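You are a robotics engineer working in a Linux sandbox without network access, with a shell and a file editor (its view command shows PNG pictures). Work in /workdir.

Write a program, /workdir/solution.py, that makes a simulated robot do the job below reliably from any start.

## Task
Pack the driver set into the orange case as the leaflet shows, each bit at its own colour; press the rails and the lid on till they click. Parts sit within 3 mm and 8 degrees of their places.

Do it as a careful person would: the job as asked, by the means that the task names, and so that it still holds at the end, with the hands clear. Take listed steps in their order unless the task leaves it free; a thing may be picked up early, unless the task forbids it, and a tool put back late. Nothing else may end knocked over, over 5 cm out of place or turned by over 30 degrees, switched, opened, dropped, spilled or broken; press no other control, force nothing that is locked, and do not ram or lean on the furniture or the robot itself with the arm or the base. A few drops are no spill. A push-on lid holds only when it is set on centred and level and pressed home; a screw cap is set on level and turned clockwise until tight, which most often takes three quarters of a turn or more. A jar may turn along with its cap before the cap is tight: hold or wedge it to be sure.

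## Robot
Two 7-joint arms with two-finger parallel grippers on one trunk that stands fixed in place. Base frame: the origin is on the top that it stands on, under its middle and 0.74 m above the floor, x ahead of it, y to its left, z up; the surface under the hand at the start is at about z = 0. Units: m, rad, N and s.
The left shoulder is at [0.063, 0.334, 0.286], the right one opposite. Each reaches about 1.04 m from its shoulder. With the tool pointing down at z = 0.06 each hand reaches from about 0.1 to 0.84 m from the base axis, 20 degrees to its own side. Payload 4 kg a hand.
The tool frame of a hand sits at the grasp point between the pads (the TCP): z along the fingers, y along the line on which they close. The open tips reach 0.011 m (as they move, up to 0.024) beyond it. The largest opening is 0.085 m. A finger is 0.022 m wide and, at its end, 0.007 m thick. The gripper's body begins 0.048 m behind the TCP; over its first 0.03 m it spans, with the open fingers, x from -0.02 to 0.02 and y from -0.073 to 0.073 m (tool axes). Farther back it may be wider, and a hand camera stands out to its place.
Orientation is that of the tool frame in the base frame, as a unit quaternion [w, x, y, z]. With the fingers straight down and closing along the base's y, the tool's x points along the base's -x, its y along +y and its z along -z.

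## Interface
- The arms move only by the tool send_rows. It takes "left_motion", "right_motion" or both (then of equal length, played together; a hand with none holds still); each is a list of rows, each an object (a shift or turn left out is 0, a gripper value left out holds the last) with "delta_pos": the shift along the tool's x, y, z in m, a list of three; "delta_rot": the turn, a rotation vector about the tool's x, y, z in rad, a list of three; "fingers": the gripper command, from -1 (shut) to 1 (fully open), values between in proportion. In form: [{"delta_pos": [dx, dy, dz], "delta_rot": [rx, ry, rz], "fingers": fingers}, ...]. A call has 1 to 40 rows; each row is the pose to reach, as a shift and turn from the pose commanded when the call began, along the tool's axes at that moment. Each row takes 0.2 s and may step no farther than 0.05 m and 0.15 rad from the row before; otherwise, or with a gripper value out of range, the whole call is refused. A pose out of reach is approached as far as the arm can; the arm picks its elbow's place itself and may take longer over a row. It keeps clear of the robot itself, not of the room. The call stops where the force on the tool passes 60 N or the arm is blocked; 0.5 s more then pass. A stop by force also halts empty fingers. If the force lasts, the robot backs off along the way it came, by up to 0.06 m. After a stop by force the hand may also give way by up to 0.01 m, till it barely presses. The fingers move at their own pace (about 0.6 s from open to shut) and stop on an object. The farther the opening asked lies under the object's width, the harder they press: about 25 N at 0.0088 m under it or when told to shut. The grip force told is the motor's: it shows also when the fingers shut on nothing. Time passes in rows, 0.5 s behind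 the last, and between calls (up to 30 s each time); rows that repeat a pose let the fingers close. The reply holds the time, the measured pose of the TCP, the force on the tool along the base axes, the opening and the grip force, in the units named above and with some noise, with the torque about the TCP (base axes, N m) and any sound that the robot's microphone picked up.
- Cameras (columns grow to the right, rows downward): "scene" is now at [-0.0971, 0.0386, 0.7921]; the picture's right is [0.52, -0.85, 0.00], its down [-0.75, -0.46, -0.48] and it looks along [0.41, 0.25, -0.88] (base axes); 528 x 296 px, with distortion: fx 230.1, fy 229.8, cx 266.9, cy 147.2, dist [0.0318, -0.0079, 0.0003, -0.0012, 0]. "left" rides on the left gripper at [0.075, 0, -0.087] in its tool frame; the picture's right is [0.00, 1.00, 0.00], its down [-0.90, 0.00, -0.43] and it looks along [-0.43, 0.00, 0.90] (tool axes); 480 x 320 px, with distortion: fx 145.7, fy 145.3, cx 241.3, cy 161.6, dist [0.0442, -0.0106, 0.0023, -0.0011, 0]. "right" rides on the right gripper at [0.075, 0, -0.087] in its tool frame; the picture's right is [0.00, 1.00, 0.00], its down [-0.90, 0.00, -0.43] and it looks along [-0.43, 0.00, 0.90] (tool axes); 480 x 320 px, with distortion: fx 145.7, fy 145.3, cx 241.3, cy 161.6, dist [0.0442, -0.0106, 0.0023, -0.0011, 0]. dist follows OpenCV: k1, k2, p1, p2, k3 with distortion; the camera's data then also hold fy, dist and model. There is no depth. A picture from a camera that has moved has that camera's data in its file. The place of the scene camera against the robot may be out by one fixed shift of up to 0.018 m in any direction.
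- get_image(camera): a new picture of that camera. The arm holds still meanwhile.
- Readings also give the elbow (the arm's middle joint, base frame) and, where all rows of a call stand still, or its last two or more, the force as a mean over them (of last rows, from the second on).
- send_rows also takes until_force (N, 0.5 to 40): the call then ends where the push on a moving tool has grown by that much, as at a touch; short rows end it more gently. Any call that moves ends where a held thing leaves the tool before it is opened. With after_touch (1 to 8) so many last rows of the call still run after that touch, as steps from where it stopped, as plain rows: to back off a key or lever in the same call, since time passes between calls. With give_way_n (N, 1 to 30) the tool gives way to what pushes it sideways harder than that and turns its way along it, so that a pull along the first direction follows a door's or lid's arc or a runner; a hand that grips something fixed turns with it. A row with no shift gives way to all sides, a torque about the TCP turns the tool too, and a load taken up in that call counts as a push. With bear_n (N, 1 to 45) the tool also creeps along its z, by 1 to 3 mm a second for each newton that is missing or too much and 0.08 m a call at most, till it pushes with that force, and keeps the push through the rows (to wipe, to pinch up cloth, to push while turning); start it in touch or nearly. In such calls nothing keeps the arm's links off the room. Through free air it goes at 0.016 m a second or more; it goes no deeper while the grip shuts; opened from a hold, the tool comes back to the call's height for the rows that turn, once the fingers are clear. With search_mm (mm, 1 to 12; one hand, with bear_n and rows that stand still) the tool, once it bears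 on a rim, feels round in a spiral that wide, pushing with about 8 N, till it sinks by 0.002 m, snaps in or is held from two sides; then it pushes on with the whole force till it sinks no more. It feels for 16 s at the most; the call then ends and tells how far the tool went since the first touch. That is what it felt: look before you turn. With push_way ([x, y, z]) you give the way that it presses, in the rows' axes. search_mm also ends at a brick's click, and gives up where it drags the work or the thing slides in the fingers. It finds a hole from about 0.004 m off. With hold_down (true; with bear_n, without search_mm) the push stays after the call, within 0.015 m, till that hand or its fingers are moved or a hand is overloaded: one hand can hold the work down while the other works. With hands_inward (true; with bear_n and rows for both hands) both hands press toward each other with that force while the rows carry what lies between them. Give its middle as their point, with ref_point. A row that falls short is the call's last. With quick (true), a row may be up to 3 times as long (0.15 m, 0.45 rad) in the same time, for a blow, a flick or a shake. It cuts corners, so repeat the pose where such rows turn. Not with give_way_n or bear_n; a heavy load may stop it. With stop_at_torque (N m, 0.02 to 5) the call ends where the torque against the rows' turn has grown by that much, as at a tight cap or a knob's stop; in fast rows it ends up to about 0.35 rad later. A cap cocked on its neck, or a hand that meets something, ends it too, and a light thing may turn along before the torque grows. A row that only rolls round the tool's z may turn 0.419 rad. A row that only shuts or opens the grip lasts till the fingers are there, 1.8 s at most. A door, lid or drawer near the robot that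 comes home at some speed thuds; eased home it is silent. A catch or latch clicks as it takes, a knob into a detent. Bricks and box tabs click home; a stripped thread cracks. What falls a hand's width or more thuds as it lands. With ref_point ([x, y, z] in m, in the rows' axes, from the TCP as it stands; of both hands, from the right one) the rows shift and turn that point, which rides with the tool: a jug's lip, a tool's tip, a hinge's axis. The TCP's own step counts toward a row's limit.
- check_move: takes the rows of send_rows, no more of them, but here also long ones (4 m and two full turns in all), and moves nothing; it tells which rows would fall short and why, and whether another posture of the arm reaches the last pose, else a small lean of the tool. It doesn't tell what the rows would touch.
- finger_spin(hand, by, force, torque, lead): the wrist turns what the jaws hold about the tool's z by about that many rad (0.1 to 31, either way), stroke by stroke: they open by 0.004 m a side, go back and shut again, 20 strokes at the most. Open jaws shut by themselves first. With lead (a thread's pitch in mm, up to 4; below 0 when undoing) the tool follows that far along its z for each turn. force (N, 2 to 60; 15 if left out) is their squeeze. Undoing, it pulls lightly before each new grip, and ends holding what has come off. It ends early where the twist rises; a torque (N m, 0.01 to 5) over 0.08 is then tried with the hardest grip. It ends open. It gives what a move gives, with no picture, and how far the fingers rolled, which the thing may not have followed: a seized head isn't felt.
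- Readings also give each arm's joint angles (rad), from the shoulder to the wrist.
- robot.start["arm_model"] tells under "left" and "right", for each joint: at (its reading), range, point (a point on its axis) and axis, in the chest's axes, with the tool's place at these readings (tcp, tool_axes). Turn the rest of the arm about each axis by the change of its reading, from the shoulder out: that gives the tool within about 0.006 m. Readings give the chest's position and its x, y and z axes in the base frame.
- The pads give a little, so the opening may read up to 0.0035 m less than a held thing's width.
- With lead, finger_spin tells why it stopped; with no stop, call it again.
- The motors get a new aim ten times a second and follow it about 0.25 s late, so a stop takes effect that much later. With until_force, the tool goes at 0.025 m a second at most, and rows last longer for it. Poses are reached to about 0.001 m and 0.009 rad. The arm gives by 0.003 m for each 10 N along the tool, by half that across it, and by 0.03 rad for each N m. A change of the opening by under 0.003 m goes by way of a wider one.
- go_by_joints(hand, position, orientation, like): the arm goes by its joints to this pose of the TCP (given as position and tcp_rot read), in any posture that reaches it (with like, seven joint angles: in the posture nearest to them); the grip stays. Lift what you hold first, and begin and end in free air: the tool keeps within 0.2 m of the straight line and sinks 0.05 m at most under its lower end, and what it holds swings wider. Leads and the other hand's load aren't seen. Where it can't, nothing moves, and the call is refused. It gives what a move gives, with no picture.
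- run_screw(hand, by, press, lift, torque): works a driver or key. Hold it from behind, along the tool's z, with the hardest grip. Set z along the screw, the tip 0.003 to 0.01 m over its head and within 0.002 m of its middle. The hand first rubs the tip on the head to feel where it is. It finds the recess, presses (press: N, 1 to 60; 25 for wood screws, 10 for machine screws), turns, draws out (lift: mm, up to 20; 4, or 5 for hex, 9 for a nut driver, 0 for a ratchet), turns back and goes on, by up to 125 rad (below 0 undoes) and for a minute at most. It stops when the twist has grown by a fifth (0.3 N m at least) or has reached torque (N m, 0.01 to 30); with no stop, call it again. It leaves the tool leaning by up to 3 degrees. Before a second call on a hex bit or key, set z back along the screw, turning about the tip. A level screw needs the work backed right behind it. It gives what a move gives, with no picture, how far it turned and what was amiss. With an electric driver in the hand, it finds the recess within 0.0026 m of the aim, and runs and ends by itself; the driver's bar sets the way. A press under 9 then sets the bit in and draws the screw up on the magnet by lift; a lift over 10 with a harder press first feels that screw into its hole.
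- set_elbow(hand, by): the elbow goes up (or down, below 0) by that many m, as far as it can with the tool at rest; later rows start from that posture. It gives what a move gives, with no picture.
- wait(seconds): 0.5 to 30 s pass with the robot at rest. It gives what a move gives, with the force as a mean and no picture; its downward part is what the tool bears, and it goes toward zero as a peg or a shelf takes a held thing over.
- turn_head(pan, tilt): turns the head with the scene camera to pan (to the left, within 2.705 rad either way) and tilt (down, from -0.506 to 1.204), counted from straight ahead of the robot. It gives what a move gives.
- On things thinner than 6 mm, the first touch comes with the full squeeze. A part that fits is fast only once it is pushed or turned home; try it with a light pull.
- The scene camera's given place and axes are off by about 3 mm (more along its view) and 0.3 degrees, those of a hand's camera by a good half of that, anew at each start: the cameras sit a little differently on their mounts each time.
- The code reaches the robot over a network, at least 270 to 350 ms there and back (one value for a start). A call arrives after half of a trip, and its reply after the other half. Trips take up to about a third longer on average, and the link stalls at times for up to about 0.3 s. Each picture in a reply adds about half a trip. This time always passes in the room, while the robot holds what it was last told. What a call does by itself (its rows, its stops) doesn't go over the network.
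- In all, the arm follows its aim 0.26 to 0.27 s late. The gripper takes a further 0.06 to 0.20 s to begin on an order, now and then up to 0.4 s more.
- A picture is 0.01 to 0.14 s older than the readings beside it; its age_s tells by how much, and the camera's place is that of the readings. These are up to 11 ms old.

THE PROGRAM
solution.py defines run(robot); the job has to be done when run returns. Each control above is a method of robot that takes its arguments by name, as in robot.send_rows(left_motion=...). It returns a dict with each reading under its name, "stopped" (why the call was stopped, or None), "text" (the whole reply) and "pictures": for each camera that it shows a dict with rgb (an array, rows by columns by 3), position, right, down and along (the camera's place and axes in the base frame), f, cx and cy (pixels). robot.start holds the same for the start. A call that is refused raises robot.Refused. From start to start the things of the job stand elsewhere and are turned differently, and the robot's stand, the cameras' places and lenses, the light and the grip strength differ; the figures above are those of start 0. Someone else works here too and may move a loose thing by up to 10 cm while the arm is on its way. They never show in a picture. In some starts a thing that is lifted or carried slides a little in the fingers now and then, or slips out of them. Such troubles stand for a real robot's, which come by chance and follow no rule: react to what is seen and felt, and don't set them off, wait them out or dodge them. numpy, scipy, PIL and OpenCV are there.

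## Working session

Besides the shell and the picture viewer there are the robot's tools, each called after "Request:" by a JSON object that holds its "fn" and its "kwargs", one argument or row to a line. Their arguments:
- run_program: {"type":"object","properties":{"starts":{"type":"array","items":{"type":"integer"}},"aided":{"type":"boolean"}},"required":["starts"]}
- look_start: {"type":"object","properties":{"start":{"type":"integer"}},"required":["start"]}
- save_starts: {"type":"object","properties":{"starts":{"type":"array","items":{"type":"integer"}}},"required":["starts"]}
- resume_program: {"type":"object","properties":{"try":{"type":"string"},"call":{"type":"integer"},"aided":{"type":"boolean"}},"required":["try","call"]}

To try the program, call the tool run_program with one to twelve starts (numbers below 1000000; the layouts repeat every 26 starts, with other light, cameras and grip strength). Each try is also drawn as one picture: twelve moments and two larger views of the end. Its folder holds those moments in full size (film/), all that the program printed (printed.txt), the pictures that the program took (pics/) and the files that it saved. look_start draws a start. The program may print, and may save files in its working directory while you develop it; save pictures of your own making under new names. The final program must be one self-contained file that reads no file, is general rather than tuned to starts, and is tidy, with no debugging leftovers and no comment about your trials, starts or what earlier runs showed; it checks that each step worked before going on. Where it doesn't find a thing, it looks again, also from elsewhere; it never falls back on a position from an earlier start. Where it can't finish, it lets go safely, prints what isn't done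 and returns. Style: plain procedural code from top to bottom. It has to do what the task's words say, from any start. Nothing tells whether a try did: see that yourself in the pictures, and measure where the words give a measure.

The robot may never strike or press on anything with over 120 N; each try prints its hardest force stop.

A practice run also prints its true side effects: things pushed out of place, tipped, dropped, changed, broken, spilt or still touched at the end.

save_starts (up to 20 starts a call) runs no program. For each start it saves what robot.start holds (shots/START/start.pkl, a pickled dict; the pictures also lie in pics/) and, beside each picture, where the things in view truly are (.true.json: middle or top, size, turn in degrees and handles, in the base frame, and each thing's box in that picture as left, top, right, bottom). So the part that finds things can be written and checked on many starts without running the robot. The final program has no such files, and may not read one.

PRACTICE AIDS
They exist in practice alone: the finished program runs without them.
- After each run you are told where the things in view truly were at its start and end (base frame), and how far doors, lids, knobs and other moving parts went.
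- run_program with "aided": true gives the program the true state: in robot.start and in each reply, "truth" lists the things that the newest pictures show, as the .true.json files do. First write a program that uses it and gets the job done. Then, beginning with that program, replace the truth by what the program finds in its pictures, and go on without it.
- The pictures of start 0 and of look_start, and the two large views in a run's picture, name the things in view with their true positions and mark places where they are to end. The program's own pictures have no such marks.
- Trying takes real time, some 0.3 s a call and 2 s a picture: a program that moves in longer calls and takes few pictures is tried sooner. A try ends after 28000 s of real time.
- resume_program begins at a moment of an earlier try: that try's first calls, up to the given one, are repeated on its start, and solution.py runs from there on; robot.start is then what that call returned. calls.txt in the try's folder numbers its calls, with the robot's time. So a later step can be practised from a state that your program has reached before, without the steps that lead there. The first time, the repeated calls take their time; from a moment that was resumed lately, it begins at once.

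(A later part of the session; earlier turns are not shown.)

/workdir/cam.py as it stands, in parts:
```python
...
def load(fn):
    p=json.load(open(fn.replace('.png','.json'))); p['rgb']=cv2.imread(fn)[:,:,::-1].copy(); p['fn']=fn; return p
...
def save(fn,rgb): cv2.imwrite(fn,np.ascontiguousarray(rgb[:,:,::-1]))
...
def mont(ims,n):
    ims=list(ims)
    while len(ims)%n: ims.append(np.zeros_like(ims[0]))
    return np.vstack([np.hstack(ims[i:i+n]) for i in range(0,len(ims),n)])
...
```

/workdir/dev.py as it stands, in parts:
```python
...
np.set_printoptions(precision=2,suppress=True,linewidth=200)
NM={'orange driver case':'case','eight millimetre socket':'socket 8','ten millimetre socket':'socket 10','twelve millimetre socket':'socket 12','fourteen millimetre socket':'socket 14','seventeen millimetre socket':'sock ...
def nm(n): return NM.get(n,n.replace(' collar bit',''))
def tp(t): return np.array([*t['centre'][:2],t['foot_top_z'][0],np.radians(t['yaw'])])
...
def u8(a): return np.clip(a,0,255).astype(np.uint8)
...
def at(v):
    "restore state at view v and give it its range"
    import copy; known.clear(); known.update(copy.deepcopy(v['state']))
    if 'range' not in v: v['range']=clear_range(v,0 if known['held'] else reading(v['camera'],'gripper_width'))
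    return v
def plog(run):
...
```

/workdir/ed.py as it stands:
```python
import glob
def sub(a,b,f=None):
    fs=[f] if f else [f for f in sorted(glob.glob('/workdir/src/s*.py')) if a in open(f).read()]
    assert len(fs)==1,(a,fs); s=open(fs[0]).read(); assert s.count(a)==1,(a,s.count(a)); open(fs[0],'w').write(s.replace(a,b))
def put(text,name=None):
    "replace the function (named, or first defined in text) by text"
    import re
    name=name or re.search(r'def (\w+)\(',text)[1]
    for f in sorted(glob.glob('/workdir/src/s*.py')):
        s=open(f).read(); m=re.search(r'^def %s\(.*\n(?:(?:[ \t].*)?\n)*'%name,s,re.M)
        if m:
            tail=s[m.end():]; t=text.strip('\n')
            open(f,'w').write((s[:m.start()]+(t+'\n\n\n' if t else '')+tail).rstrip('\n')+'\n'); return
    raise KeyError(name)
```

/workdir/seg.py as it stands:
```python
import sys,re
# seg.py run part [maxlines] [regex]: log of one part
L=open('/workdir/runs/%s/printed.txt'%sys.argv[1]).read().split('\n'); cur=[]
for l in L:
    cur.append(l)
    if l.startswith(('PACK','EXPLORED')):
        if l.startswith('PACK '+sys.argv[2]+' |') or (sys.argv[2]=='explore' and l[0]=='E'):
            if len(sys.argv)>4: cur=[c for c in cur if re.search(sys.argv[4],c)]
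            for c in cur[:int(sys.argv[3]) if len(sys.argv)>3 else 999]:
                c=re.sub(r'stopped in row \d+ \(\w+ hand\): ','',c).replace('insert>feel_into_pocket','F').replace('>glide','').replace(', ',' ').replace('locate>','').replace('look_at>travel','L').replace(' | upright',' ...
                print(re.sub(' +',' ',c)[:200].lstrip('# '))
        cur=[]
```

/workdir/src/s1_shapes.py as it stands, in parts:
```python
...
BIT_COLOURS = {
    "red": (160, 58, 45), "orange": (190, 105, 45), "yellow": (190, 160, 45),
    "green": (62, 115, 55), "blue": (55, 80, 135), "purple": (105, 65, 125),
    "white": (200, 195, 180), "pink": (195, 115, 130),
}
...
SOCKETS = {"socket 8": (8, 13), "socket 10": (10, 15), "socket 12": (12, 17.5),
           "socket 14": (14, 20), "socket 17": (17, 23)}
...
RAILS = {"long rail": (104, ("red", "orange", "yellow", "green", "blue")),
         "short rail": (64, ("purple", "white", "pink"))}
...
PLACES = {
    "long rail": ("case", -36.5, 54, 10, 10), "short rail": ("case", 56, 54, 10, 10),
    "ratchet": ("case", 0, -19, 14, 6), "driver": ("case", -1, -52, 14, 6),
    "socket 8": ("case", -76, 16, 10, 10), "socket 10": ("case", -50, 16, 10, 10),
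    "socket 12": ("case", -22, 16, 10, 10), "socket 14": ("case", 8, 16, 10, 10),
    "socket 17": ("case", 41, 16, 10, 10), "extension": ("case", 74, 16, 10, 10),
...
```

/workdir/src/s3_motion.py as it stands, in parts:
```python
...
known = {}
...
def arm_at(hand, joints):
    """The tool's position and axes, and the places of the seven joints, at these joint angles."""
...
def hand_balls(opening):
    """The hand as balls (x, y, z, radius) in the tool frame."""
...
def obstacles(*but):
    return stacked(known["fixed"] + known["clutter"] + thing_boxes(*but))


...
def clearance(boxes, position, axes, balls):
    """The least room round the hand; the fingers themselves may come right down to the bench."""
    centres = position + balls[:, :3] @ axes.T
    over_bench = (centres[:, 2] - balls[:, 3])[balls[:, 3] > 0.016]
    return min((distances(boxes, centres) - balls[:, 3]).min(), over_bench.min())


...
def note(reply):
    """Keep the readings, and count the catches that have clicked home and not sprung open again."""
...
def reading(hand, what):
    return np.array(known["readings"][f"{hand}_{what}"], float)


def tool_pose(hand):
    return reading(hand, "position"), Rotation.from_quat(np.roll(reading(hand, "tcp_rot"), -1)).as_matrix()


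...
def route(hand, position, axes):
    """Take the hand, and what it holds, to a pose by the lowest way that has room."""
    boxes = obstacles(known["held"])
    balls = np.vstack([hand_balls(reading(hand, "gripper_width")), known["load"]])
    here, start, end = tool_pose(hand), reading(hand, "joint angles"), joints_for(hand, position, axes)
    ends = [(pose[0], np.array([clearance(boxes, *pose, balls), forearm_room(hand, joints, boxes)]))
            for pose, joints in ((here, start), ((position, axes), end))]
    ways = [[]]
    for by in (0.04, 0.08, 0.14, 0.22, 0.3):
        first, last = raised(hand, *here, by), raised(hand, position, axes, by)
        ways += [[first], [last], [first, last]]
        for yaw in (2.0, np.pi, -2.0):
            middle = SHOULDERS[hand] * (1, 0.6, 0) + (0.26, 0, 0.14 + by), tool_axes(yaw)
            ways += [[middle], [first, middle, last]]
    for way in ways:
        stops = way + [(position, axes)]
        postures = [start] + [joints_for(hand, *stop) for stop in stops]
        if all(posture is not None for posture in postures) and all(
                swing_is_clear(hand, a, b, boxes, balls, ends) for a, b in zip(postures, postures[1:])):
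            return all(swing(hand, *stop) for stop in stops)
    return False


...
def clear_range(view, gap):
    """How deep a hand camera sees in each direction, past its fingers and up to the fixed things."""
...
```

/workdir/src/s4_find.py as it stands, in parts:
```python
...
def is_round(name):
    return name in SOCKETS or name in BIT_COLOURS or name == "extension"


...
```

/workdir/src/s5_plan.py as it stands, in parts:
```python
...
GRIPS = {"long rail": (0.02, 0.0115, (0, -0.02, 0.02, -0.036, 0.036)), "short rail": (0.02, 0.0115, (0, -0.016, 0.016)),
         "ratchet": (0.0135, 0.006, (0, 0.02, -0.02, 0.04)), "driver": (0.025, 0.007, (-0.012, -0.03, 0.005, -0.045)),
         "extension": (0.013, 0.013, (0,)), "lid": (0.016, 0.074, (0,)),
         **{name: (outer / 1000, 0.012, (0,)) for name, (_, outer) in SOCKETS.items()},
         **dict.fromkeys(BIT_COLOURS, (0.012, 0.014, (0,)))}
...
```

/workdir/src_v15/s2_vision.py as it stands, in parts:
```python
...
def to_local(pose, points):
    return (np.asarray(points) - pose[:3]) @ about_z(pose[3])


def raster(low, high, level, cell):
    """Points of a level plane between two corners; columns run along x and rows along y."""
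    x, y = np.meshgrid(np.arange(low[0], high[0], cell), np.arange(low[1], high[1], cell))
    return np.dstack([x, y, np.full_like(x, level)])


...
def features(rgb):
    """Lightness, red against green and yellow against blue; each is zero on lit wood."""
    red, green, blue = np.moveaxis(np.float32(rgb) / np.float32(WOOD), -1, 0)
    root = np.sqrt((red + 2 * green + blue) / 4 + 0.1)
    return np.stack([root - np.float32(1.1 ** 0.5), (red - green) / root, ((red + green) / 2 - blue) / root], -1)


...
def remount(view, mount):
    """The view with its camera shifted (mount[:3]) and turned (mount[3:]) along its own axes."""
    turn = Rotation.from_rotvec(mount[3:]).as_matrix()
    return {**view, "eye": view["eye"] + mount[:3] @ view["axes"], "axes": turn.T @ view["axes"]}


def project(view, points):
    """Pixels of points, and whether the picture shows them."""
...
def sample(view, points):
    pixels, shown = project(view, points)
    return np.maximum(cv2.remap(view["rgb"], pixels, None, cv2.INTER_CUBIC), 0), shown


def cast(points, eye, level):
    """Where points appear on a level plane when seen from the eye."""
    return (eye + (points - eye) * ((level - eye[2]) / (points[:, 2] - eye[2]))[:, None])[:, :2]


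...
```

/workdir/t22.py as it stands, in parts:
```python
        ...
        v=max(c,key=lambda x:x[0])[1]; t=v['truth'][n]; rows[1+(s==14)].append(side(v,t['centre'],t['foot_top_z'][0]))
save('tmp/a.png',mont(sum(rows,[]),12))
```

View /workdir/runs/016_start4/film.png

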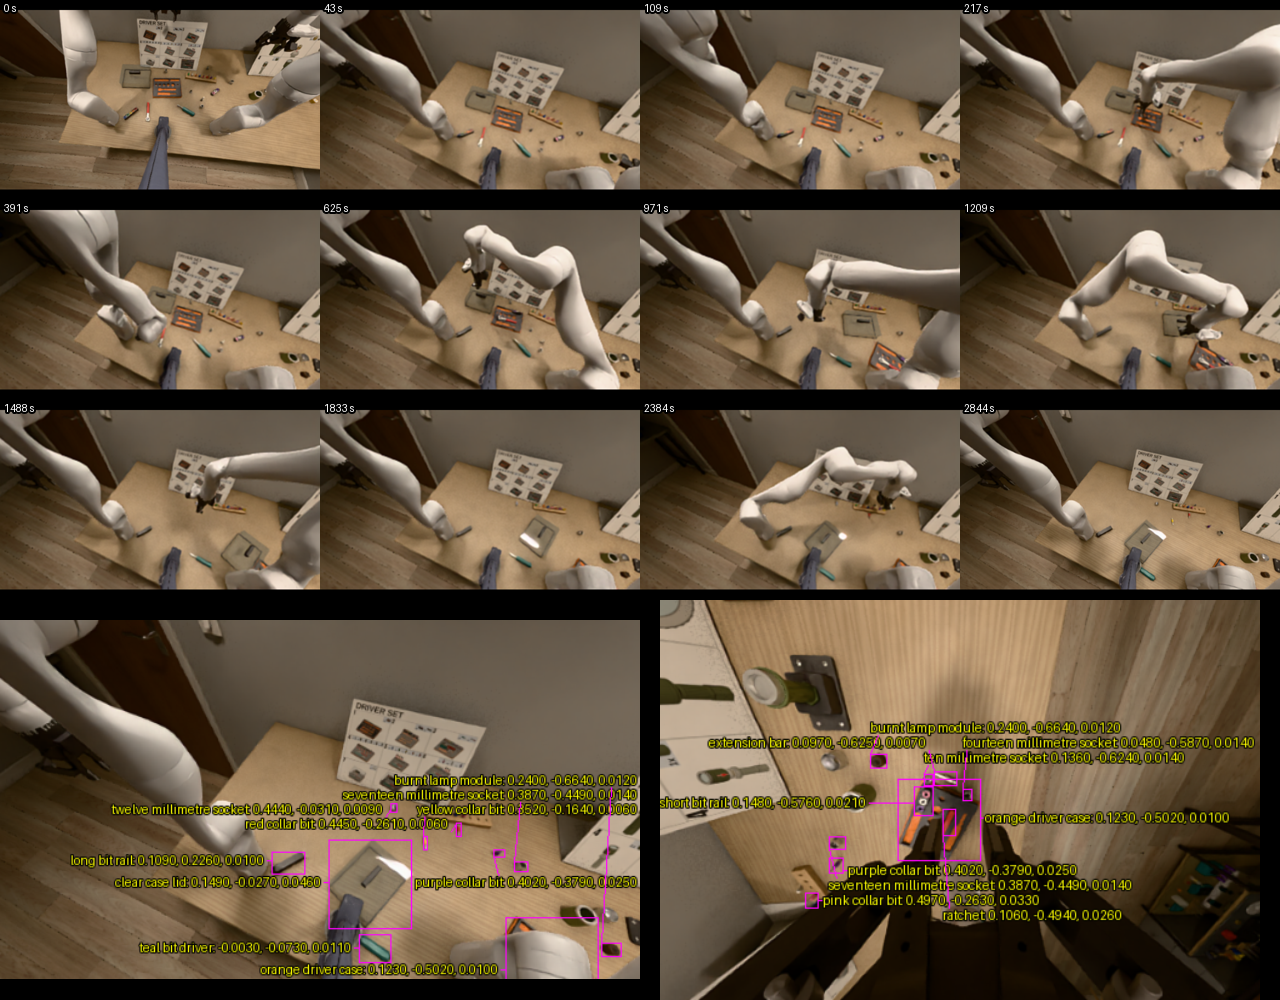

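```bash
cd /workdir && export OMP_NUM_THREADS=1; grep "^# 23[0-9] " runs/016_start4/printed.txt | sed 's/, / /g; s/>glide//; s/locate>//; s/look_at>travel/L/; s/0\././g' | cut -c1-200 | grep -v "pic [0-9]*$"; cat > t25.py <<'P'
from dev import *
import os
for d in sorted(glob.glob('runs/01[456]*')):
    run=os.path.basename(d); L=pickle.load(open(d+'/out.pkl','rb')); last={}; touched=set(); out=[]
    for i,p in enumerate(L):
        st=p['state']; nxt=[n for n in PLACES if n not in st['packed']]
        for n,t in p['truth'].items():
            c=np.array(t['centre'])
            if n in last and np.linalg.norm(c-last[n][0])>0.006 and n not in touched and n not in st['packed'] and n not in st['fallen'] and n!=st['held']:
                out.append('%s %.0fmm %ddeg calls %d-%d t%d'%(n,1000*np.linalg.norm(c-last[n][0]),t['yaw']-last[n][2],last[n][1],p['call'],st['readings']['clock']))
            last[n]=c,p['call'],t['yaw']
        touched|={st['held']}
    if out: print(run,out[:4])
V=plog('016_start4'); print(V[82]['state']['poses']['lid'],[ (v['call'],tp(v['truth']['lid'])) for v in V[78:86] if 'lid' in v['truth']])
P
python t25.py
```

```text
# 231 find_upright>L l 669.3 [.212 -.102 .1047] [2.1 8.1 1.8] .0305 
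# 233 find_upright>L l 671.1 [.1919 -.1396 .1047] [2.0 7.6 1.9] .0305 
# 235 find_upright>L l 673.1 [.22 -.09 .1052] [.0 -.4 .1] .0305 
# 237 find_upright>L l 675.2 [.1848 -.1576 .1051] [1.3 1.2 2.8] .0305 
# 239 inspect>L l 68.2 [.4484 -.2422 .1284] [-16.0 1.3 28.0] .0348 
014_start1 ['leaflet 879mm -2deg calls 74-82 t272', 'leaflet 879mm 2deg calls 88-96 t302', 'leaflet 879mm -2deg calls 299-302 t728', 'leaflet 879mm 2deg calls 302-307 t742']
015_start0 ['leaflet 769mm 3deg calls 14-35 t83', 'long rail 792mm 192deg calls 92-102 t321', 'leaflet 769mm -3deg calls 365-383 t856', 'leaflet 769mm 3deg calls 383-396 t891']
015_start10 ['leaflet 735mm 0deg calls 14-44 t107', 'leaflet 735mm 0deg calls 74-76 t233', 'leaflet 735mm 0deg calls 76-84 t252', 'leaflet 735mm 0deg calls 84-89 t263']
015_start14 ['leaflet 804mm 1deg calls 14-44 t108', 'leaflet 804mm -1deg calls 142-144 t416', 'leaflet 804mm 1deg calls 144-153 t434', 'leaflet 804mm -1deg calls 196-199 t533']
015_start15 ['leaflet 817mm 1deg calls 16-35 t72', 'leaflet 817mm -1deg calls 102-104 t305', 'leaflet 817mm 1deg calls 107-113 t322', 'leaflet 817mm -1deg calls 182-185 t477']
015_start16 ['leaflet 758mm 0deg calls 14-44 t106', 'short rail 161mm -15deg calls 111-120 t363', 'ratchet 55mm 2deg calls 137-143 t431', 'leaflet 758mm 0deg calls 281-285 t769']
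015_start17 ['leaflet 766mm 1deg calls 82-84 t277', 'leaflet 766mm -1deg calls 86-93 t297', 'leaflet 766mm 1deg calls 122-125 t368', 'leaflet 766mm -1deg calls 125-135 t384']
015_start19 ['leaflet 787mm 0deg calls 14-35 t84', 'leaflet 787mm 0deg calls 78-84 t274', 'leaflet 787mm 0deg calls 94-97 t294', 'leaflet 787mm 0deg calls 209-214 t523']
015_start2 ['leaflet 788mm 0deg calls 78-83 t262', 'leaflet 788mm 0deg calls 83-87 t284', 'leaflet 788mm 0deg calls 101-107 t348', 'short rail 168mm 292deg calls 107-116 t366']
015_start28 ['leaflet 788mm 0deg calls 99-102 t335', 'leaflet 788mm 0deg calls 121-127 t397', 'ratchet 90mm -5deg calls 143-149 t438', 'leaflet 788mm 0deg calls 320-330 t783']
015_start3 ['leaflet 778mm -1deg calls 14-25 t69', 'long rail 192mm -25deg calls 90-100 t326', 'ratchet 259mm 1deg calls 139-148 t423', 'leaflet 778mm 1deg calls 297-302 t721']
015_start8 ['leaflet 797mm -1deg calls 14-35 t84', 'leaflet 797mm 1deg calls 81-92 t293', 'long rail 728mm -144deg calls 108-120 t371', 'leaflet 797mm -1deg calls 94-129 t397']
015_start9 ['leaflet 822mm -1deg calls 76-83 t263', 'leaflet 822mm 1deg calls 98-104 t334', 'long rail 11mm 1deg calls 110-116 t372', 'long rail 573mm -151deg calls 125-135 t418']
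016_start11 ['leaflet 769mm -2deg calls 14-33 t73', 'leaflet 769mm 2deg calls 124-127 t362', 'leaflet 769mm -2deg calls 148-150 t403', 'leaflet 769mm 2deg calls 189-191 t490']
016_start12 ['leaflet 799mm 0deg calls 14-35 t81', 'leaflet 799mm 0deg calls 113-120 t332', 'leaflet 799mm 0deg calls 120-126 t346', 'pink 204mm 35deg calls 495-505 t1021']
016_start13 ['leaflet 911mm 2deg calls 16-47 t112', 'leaflet 911mm -2deg calls 195-199 t496', 'leaflet 911mm 2deg calls 199-208 t519', 'leaflet 911mm -2deg calls 272-331 t731']
016_start4 ['case 363mm -14deg calls 230-232 t669', 'lid 407mm -12deg calls 230-232 t669', 'case 39mm 2deg calls 232-234 t671', 'lid 42mm 2deg calls 232-234 t671']
016_start5 ['socket 12 305mm -58deg calls 262-272 t650', 'leaflet 802mm -1deg calls 396-488 t1012', 'leaflet 802mm 1deg calls 529-539 t1097']
016_start6 ['leaflet 793mm -2deg calls 14-35 t86']
016_start7 ['leaflet 830mm 0deg calls 14-44 t110', 'lid 60mm 0deg calls 48-56 t164', 'leaflet 830mm 0deg calls 105-110 t339', 'leaflet 830mm 0deg calls 110-116 t351']
[0.36 0.22 0.   1.63] [(230, array([ 0.36,  0.22,  0.  , -1.52])), (232, array([ 0.2 , -0.15,  0.  , -1.73])), (234, array([ 0.18, -0.19,  0.  , -1.69])), (236, array([ 0.18, -0.19,  0.  , -1.69])), (238, array([ 0.17, -0.19,  0.  , -1.68])), (240, array([ 0.43, -0.26,  0.  , -1.34])), (245, array([ 0.42, -0.2 ,  0.  , -1.45])), (247, array([ 0.42, -0.2 ,  0.  , -1.45]))]
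```

```bash
cd /workdir && export OMP_NUM_THREADS=1; grep "^# 22[5-9] " runs/016_start4/printed.txt | sed 's/, / /g; s/>glide//; s/locate>//; s/look_at>travel/L/; s/0\././g' | cut -c1-200 | grep -v "pic [0-9]*$"; python - <<'P'
from dev import *
V=plog('016_start4')
for v in V[77:80]:
    at(v); h=v['camera']; print(v['call'],tool_pose(h)[0],tool_pose(h)[1][:,2],reading(h,'joint angles'),clearance(obstacles(),*tool_pose(h),hand_balls(0.03))*1000, 'lid' in known['poses'])
print(V[78]['truth']['lid'])
P
python seg.py 016_start5 "socket 12" 40 'PLAN|^M|pick|heard' | cut -c1-170
```

```text
# 225 survey>L l 651.7 [.5247 .6754 .1918] [-.4 .7 .7] .0299 
# 227 survey>L l 654.8 [.3145 .676 .1927] [.5 -.2 -.3] .0299 
# 229 survey>L l 658.0 [.1046 .6755 .1928] [-.2 .5 -.2] .0299 
228 [0.31 0.68 0.19] [ 0. -0. -1.] [-0.94  0.41 -0.01  1.74  0.    1.    1.46] 209.64755453446628 True
230 [0.1  0.68 0.19] [-0. -0. -1.] [-1.42  0.24  0.02  1.99 -0.01  0.92  1.98] 205.08380629268217 True
232 [ 0.21 -0.1   0.1 ] [ 0.    0.02 -1.  ] [ 1.21  0.6  -0.04  1.74  0.04  0.81  1.34] 62.156315400889035 True
{'name': 'clear case lid', 'centre': [0.363, 0.22, 0.046], 'size': [0.196, 0.15, 0.091], 'yaw': -87.0, 'tilt': 0, 'foot_top_z': [0.0, 0.091]}
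M inspect | socket 12 pic 79 score .67 shift .7 err .6 -.2 .0 -.0 tilt 0
PLAN socket 12 None
PLAN socket 12 ('right' 'pitch' [-.0 -.0] 'cost' [.0 .0] 'lift' [.04 .04] array([.4926 .1628 . 4.6794]) array([ .52 -.14 . 3.6652]) 'upright' 'upright')
260 pick>travel r 628.7 [.492 .1626 .0757] [.6 .1 -.1] .0302 
261 pick r 629.8 [.4922 .1621 .0763] [-.4 -.3 -.1] .0302 
262 pick pic 80
M pick>still_there | socket 12 pic 80 score .70 shift .6 err .6 -.8 .0 -.0 tilt 0
263 pick r 632.9 [.4922 .1622 .0353] [.2 1.5 .6] .0302 
264 pick r 634.3 [.4922 .1623 .0357] [.7 .3 .6] .0172 
265 pick r 636.1 [.4916 .1617 .0759] [.4 -.7 .1] .0172 
M inspect | socket 12 pic 81 score .77 shift .9 err -.1 .1 .0 .0 tilt 0
PLAN socket 12 None
PLAN socket 12 ('right' 'pitch' [-.0 -.0] 'cost' [.0 .0] 'lift' [.04 .04] array([ .5199 -.1409 . 3.6652]) array([ .52 -.14 . 3.6652]) 'upright' 'upright')
273 pick>travel r 654.0 [.5197 -.1411 .0754] [-.4 .0 .2] .03 
274 pick r 655.0 [.5196 -.1412 .0759] [-.1 .7 -.1] .03 
275 pick pic 82
M pick>still_there | socket 12 pic 82 score .50 shift .6 err -.6 .0 .0 .0 tilt 0
276 pick r 658.1 [.5205 -.1399 .0366] [-.7 .6 .7] .03 
277 pick r 659.3 [.5205 -.1399 .0365] [-.4 -.2 -.2] .0171 
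278 pick r 661.1 [.5208 -.14 .0765] [-.2 .3 .2] .0171 
M inspect | socket 12 pic 83 score .76 shift 1.3 err .2 -.3 .0 .0 tilt 0
PLAN socket 12 None
PLAN socket 12 ('right' 'pitch' [-.0 -.0] 'cost' [.0 .0] 'lift' [.04 .04] array([ .5202 -.1413 . 3.6652]) array([ .52 -.14 . 3.6652]) 'upright' 'upright')
285 pick>travel r 675.7 [.5207 -.1413 .0762] [-.4 .7 .0] .0302 
286 pick r 676.8 [.5205 -.1415 .0766] [.4 .4 .2] .0302 
287 pick pic 84
M pick>still_there | socket 12 pic 84 score .54 shift .7 err -.4 -.3 .0 .0 tilt 0
288 pick r 679.9 [.5202 -.1414 .0352] [-.8 -.7 -.7] .0302 
289 pick r 681.4 [.5204 -.1413 .0355] [.4 -.7 -.6] .0172 
290 pick r 683.2 [.5208 -.1412 .076] [.5 .5 .0] .0172 
M inspect | socket 12 pic 85 score .71 shift .4 err -.4 -.2 .0 .0 tilt 0
PLAN socket 12 None
PLAN socket 12 ('right' 'pitch' [-.0 -.0] 'cost' [.0 .0] 'lift' [.04 .04] array([ .5196 -.1402 . 3.6652]) array([ .52 -.14 . 3.6652]) 'upright' 'upright')
297 pick>travel r 698.2 [.5193 -.1404 .0758] [1.0 .1 .1] .0301 
298 pick r 699.4 [.5193 -.1404 .0759] [-.9 -.7 .5] .0301 
299 pick pic 86
M pick>still_there | socket 12 pic 86 score .48 shift .4 err -.6 -.5 .0 .0 tilt 0
300 pick r 702.5 [.5191 -.1405 .0355] [.1 1.0 -.3] .0301 
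301 pick r 704.0 [.5192 -.1405 .036] [-.3 .1 1.4] .0171 
302 pick r 705.8 [.5201 -.1404 .0769] [-.1 -.2 -.4] .0171 
```

```bash
cd /workdir && export OMP_NUM_THREADS=1; cat > t25.py <<'P'
from dev import *
import os
for d in sorted(glob.glob('runs/%s*'%sys.argv[1])):
    run=os.path.basename(d); L=pickle.load(open(d+'/out.pkl','rb')); last={}; out=[]; first={}; cur=None; pos={}
    for l in open(d+'/printed.txt'):
        m=re.match(r'PLAN (.*?) \(',l)
        if m: cur=m[1]
        m=re.match(r'# (\d+) (\S+) [lr] \S+ (\[.*?\]) \[.*?\] (\S+)',l)
        if m:
            pos[int(m[1])]=np.array(eval(m[3]))
            if m[2]=='pick>glide' and cur and abs(float(m[4])-GRIPS[cur][0])<0.003: first.setdefault(cur,int(m[1]))
    for i,p in enumerate(L):
        for n,t in p['truth'].items():
            c=np.array(t['centre'])
            if n in last and n!='leaflet' and np.linalg.norm(c-last[n][0])>0.008 and p['call']<first.get(n,1e9):
                out.append('%s %.0fmm %ddeg calls %d-%d handdist %s'%(n,1000*np.linalg.norm(c-last[n][0]),t['yaw']-last[n][2],last[n][1],p['call'],[round(float(np.linalg.norm(pos[k]-last[n][0])),2) for k in range(last[n][1]-2,p['call']) if k in pos][-6:]))
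            last[n]=c,p['call'],t['yaw']
    if out: print(run,out[:3])
P
python t25.py '01[2456]'; python - <<'P'
from dev import *
V=plog('016_start4'); at(V[78]); a=reading('left','joint angles'); at(V[79]); b=reading('left','joint angles'); at(V[78])
class R: start=pickle.load(open('shots/4/start.pkl','rb'))
known['robot']=R
print(np.array([arm_at('left',a+s*(b-a))[0] for s in np.linspace(0,1,9)]).T)
P
```

```text
012_start26 ['lid 84mm 0deg calls 106-108 handdist [0.05, 0.05, 0.14]', 'lid 235mm 174deg calls 108-111 handdist [0.05, 0.09, 0.24]', 'lid 60mm 0deg calls 111-113 handdist [0.25, 0.05, 0.01]']
012_start27 ['lid 82mm 0deg calls 106-108 handdist [0.05, 0.05, 0.14]']
012_start28 ['lid 84mm 0deg calls 105-107 handdist [0.05, 0.05, 0.14]', 'lid 275mm -176deg calls 107-109 handdist [0.05, 0.28]', 'lid 61mm 0deg calls 109-111 handdist [0.06, 0.0]']
012_start29 ['lid 85mm 0deg calls 106-108 handdist [0.05, 0.05, 0.14]', 'lid 252mm -12deg calls 108-110 handdist [0.05, 0.26]', 'lid 61mm 0deg calls 110-112 handdist [0.06, 0.0]']
012_start30 ['lid 83mm 0deg calls 109-111 handdist [0.05, 0.05, 0.14]', 'lid 228mm 2deg calls 111-113 handdist [0.05, 0.24]', 'lid 59mm 0deg calls 113-115 handdist [0.05, 0.01]']
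012_start33 ['lid 84mm 0deg calls 106-108 handdist [0.05, 0.05, 0.14]', 'lid 284mm 8deg calls 108-110 handdist [0.05, 0.29]', 'lid 60mm 0deg calls 110-112 handdist [0.05, 0.01]']
012_start34 ['lid 83mm 0deg calls 105-107 handdist [0.05, 0.05, 0.14]', 'lid 247mm -181deg calls 107-110 handdist [0.05, 0.09, 0.26]', 'lid 60mm 0deg calls 110-112 handdist [0.26, 0.05, 0.01]']
012_start38 ['lid 84mm 0deg calls 105-107 handdist [0.05, 0.05, 0.14]', 'lid 255mm -44deg calls 107-109 handdist [0.05, 0.26]', 'lid 61mm 0deg calls 109-111 handdist [0.05, 0.01]']
012_start40 ['lid 85mm 0deg calls 107-109 handdist [0.05, 0.05, 0.14]', 'lid 302mm -218deg calls 109-111 handdist [0.05, 0.31]', 'lid 60mm 0deg calls 111-113 handdist [0.06, 0.0]']
012_start42 ['lid 85mm 0deg calls 107-109 handdist [0.05, 0.05, 0.14]', 'lid 243mm -10deg calls 109-111 handdist [0.05, 0.25]', 'lid 60mm 0deg calls 111-113 handdist [0.05, 0.01]']
012_start45 ['lid 289mm 41deg calls 56-110 handdist [0.1, 0.1, 0.05, 0.05, 0.14, 0.31]', 'lid 62mm 0deg calls 110-112 handdist [0.05, 0.01]', 'lid 17mm 0deg calls 112-115 handdist [0.05, 0.04, 0.03]']
012_start50 ['lid 85mm 0deg calls 105-107 handdist [0.05, 0.05, 0.14]', 'lid 265mm -2deg calls 107-109 handdist [0.05, 0.27]', 'lid 61mm 0deg calls 109-111 handdist [0.05, 0.01]']
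015_start16 ['ratchet 55mm 2deg calls 137-143 handdist [0.34, 0.1, 0.43, 0.63, 0.06, 0.06]']
015_start17 ['socket 12 71mm -8deg calls 270-278 handdist [0.15, 0.54, 1.07, 0.1, 0.06, 0.06]']
015_start28 ['ratchet 90mm -5deg calls 143-149 handdist [0.06, 0.02, 0.02, 0.02, 0.06, 0.11]']
015_start9 ['long rail 11mm 1deg calls 110-116 handdist [0.07, 0.03, 0.03, 0.03, 0.07, 0.11]', 'socket 12 75mm -1deg calls 302-305 handdist [0.11, 0.06, 0.06]']
016_start4 ['case 363mm -14deg calls 230-232 handdist [0.73, 0.17]', 'lid 407mm -12deg calls 230-232 handdist [0.54, 0.36]', 'case 39mm 2deg calls 232-234 handdist [0.26, 0.23]']
016_start7 ['lid 60mm 0deg calls 48-56 handdist [0.24, 0.38, 0.33, 0.36, 0.24]']
[[ 0.11  0.22  0.33  0.41  0.46  0.47  0.43  0.34  0.21]
 [ 0.67  0.65  0.59  0.5   0.37  0.24  0.1  -0.02 -0.1 ]
 [ 0.19  0.18  0.17  0.16  0.15  0.14  0.13  0.12  0.1 ]]
```

```bash
cd /workdir && export OMP_NUM_THREADS=1; python - <<'P'
from ed import *
put('''
def swing(hand, position, axes, joints):
    """Move by the joints, in pieces whose arcs keep near the straight line; tells whether the tool got there."""
    robot, halfway = known["robot"], (reading(hand, "joint angles") + joints) / 2
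    start, middle = reading(hand, "position"), arm_at(hand, halfway)[:2]
    if np.linalg.norm(middle[0] - (start + position) / 2) > 0.12 or middle[0][2] < min(start[2], position[2]) - 0.025:
        return swing(hand, *middle, halfway) and swing(hand, position, axes, joints)
    try:
        reply = note(robot.go_by_joints(hand=hand, position=list(position), like=list(joints),
                                        orientation=list(np.roll(Rotation.from_matrix(axes).as_quat(), 1))))
    except robot.Refused:
        return False
    known["aims"][hand] = tool_pose(hand) if reply["stopped"] else (position, axes)
    return not reply["stopped"]
''')
sub("return all(swing(hand, *stop) for stop in stops)","return all(swing(hand, *stop, posture) for stop, posture in zip(stops, postures[1:]))")
P
cat > mk26.py <<'P'
from dev import *
import os
F=[]
for d in sorted(glob.glob('runs/016*')):
    run=os.path.basename(d); V=plog(run); cur={}
    for i,v in enumerate(V):
        if v['tag'] in('re','top','side') and not(run.endswith('t4') and i>78): cur.setdefault(v['name'],[]).append(at(v))
    end=[v for v in V if v['stack'].startswith('locate')][0]; at(end)
    S=[v for v in V if v['stack'].startswith('explore>survey')]
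    S=[remount(v,known['mounts'][v['camera']]) for v in S]
    for v in S: v['range']=clear_range(v,0.03)
    for n,vs in cur.items():
        t=[v['truth'][n] for v in vs if n in v['truth']]
        re_=[v for v in vs if v['tag']=='re']
        old=[[s for s in S if s['camera']==v['camera'] and np.allclose(s['tool'][0],v['tool'][0])][0] for v in re_]
        F.append(dict(run=run,name=n,t=t[-1] if t else None,ts=t,re=re_,old=old,close=[v for v in vs if v['tag']!='re'],state=vs[0]['state']))
for f in F:
    for k in('re','old','close'): f[k]=[{**{a:b for a,b in v.items() if a not in('state',)},'rgb':np.float16(v['rgb'])} for v in f[k]]
pickle.dump(F,open('tmp/f26.pkl','wb')); print(len(F))
P
python mk26.py; cat >> dev.py <<'P'
def falls(fn='tmp/f26.pkl'):
    F=pickle.load(open(fn,'rb'))
    for f in F:
        for k in('re','old','close'):
            for v in f[k]: v['rgb']=np.float32(v['rgb'])
    return F
def use(f):
    import copy; known.clear(); known.update(copy.deepcopy(f['state']))
def crop(v,c,h=0.035,res=0.0005,label=''):
    c=np.array(c); im=u8(sample(v,raster(c[:2]-h,c[:2]+h-res/2,c[2],res))[0])[::-1].copy(); cv2.putText(im,label,(0,10),0,0.35,(255,255,255)); return im
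P
python - <<'P'
from dev import *
F=falls(); ims=[]
for i,f in enumerate(F):
    if f['t'] and f['t']['tilt']>45 and (f['name'] in SOCKETS or f['name']=='extension') and f['close']:
        ims+=[crop(v,f['t']['centre'],0.031,0.00055,'%d %s'%(i,f['name'][-6:])) for v in (f['close']*4)[:3]]
    if f['t'] and np.linalg.norm(np.subtract(f['ts'][0]['centre'],f['t']['centre']))>0.001: print('moving',i,f['name'],f['ts'][0]['centre'],f['t']['centre'])
save('tmp/a.png',mont(ims,12))
P
```

```text
81
moving 68 lid [0.402, 0.417, 0.046] [0.404, 0.417, 0.046]
```

View /workdir/tmp/a.png

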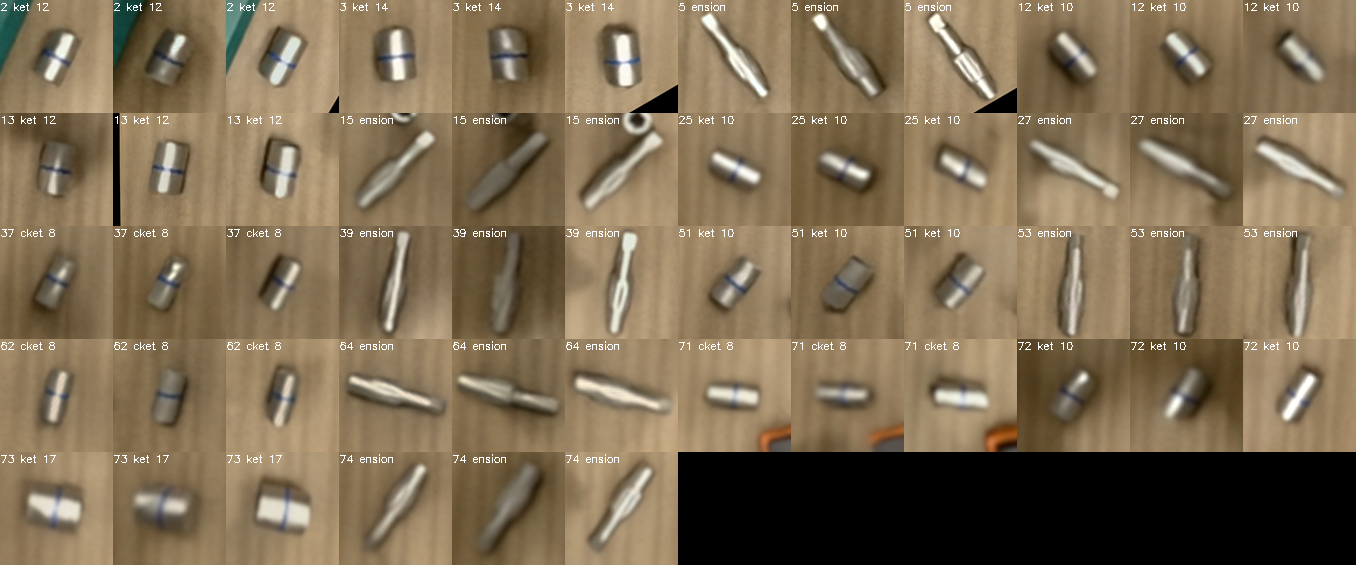

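```bash
cd /workdir && export OMP_NUM_THREADS=1; python - <<'P'
from dev import *
F=falls(); ims=[]; big=[]
for i,f in enumerate(F):
    t=f['t']
    if t and f['close']:
        if f['name'] in BIT_COLOURS and (t['tilt']>3 or t['foot_top_z'][0]!=0.008):
            ims+=[crop(v,t['centre'],0.031,0.00055,'%d t%d z%d'%(i,t['tilt'],1000*t['centre'][2])) for v in (f['close']*4)[:2]]
        elif f['name']=='driver' or (f['name'] in RAILS and t['tilt']>3): big.append(crop(f['close'][0],t['centre'],0.07,0.00083,'%d t%d'%(i,t['tilt'])))
    elif not t: big.append(crop(f['re'][0],[0.397,0.068,0.03],0.07,0.00083,'%d'%i))
a=mont(ims,12); b=mont(big,8); w=min(a.shape[1],b.shape[1])
save('tmp/a.png',np.vstack([a[:,:w],b[:,:w]]))
P
```

```text
(no output)
```

View /workdir/tmp/a.png

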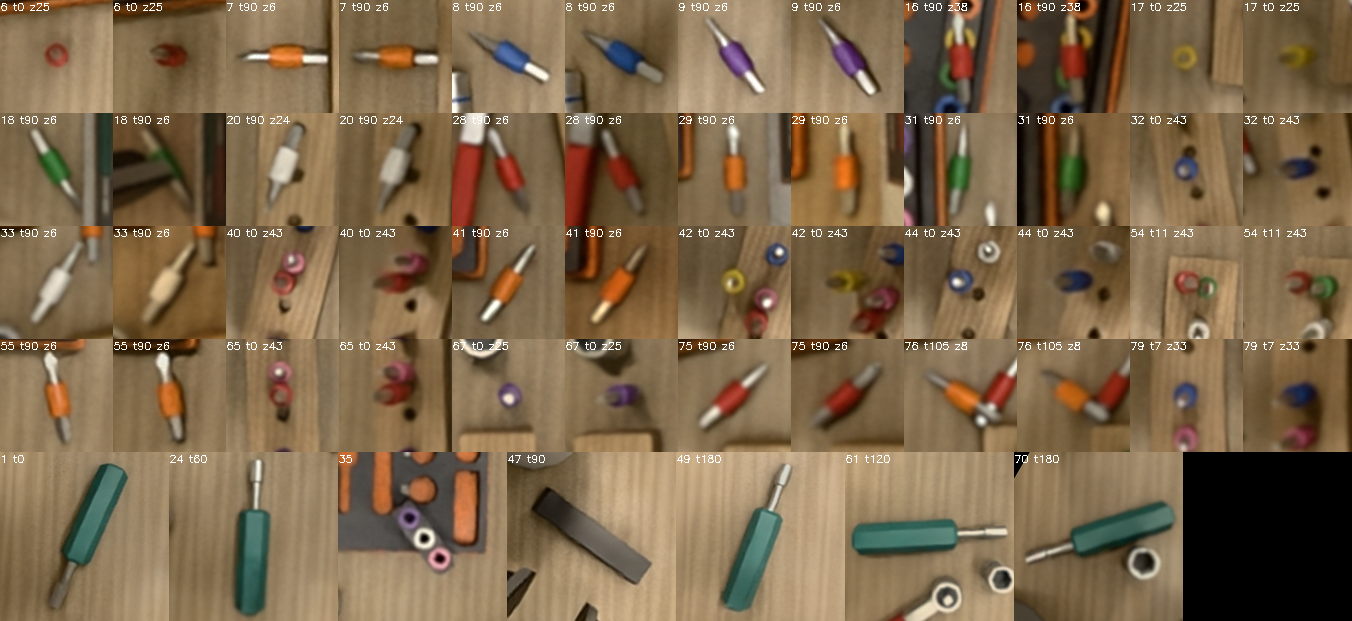

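```bash
cd /workdir && export OMP_NUM_THREADS=1; cat > t27.py <<'P'
from dev import *
def change_map(before, after, plane):
    (old, shown), (new, also) = sample(before, plane), sample(after, plane)
    shown = cv2.erode(np.uint8(shown & also), np.ones((5, 5))) > 0
    old = old * np.median(new[shown], 0) / np.median(old[shown], 0)
    old, new = (features(cv2.GaussianBlur(rgb, (0, 0), 0.8)) for rgb in (old, new))
    square = np.ones((3, 3))
    change = np.maximum(np.maximum(new - cv2.dilate(old, square), cv2.erode(old, square) - new), 0)
    odd = np.linalg.norm(new * (0.3, 1, 1), axis=-1)
    return cv2.GaussianBlur(np.float32(np.minimum(np.linalg.norm(change, axis=-1), np.maximum(odd-0.05,0)) * shown), (0, 0), 2.5)
F=falls(); ims=[]; R=[]
for i,f in enumerate(F):
    if not f['t']: continue
    use(f); c=np.array(f['t']['centre']); row=[]
    for a,b in zip(f['old'],f['re']):
        pl=raster(b['eye'][:2]-0.25,b['eye'][:2]+0.25,0.01,0.002); m=change_map(a,b,pl)
        def near(c,r): return np.linalg.norm(pl[...,:2]-cast(np.array([c]),b['eye'],0.01)[0],axis=-1)<r
        ok=project(b,c)[1] and near(c,0.01).any()
        pos=m[near(c,0.02 if is_round(f['name']) else 0.05)].max() if ok else -1
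        mask=near(c,0.05 if is_round(f['name']) else 0.2 if f['name']=='lid' else 0.09)
        for g in F[:i]:
            if g['run']==f['run'] and g['t']: mask|=near(g['t']['centre'],0.04 if is_round(g['name']) else 0.085)
        q=abs(to_local(known['poses']['case'],pl)); mask|=(q[...,0]<0.12)&(q[...,1]<0.1)
        neg=(m*~mask); row.append((pos,neg.max()))
        if neg.max()>0.03 and len(ims)<12:
            im=u8(sample(b,pl)[0]); im[neg>0.02]=(0,255,0); ims.append(im[:250,:250])
    R.append((i,f['name'],f['t']['tilt'],max([r[0] for r in row]+[-1]),max([r[1] for r in row]+[0])))
print([(r[0],r[1],r[2],round(float(r[3]),3)) for r in sorted(R,key=lambda r:r[3])[:30]]); print(np.percentile([r[4] for r in R],[50,75,90,100])*100)
save('tmp/a.png',mont(ims,6))
P
python t27.py
```

```text
[(24, 'driver', 60, -1.0), (66, 'orange', 0, 0.002), (56, 'yellow', 0, 0.007), (43, 'green', 0, 0.011), (38, 'socket 14', 0, 0.013), (4, 'socket 17', 0, 0.014), (30, 'yellow', 0, 0.014), (14, 'socket 17', 0, 0.018), (48, 'ratchet', 0, 0.019), (11, 'socket 8', 0, 0.025), (52, 'socket 14', 0, 0.029), (57, 'blue', 0, 0.029), (77, 'yellow', 0, 0.031), (45, 'purple', 0, 0.062), (19, 'blue', 0, 0.086), (26, 'socket 17', 0, 0.092), (51, 'socket 10', 90, 0.112), (59, 'lid', 0, 0.114), (0, 'ratchet', 0, 0.115), (50, 'socket 8', 0, 0.124), (68, 'lid', 0, 0.127), (58, 'white', 0, 0.132), (15, 'extension', 90, 0.137), (27, 'extension', 90, 0.157), (21, 'lid', 0, 0.158), (79, 'blue', 7, 0.158), (2, 'socket 12', 90, 0.161), (62, 'socket 8', 90, 0.161), (67, 'purple', 0, 0.17), (71, 'socket 8', 90, 0.172)]
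[ 4.43  7.65 10.36 16.17]
```

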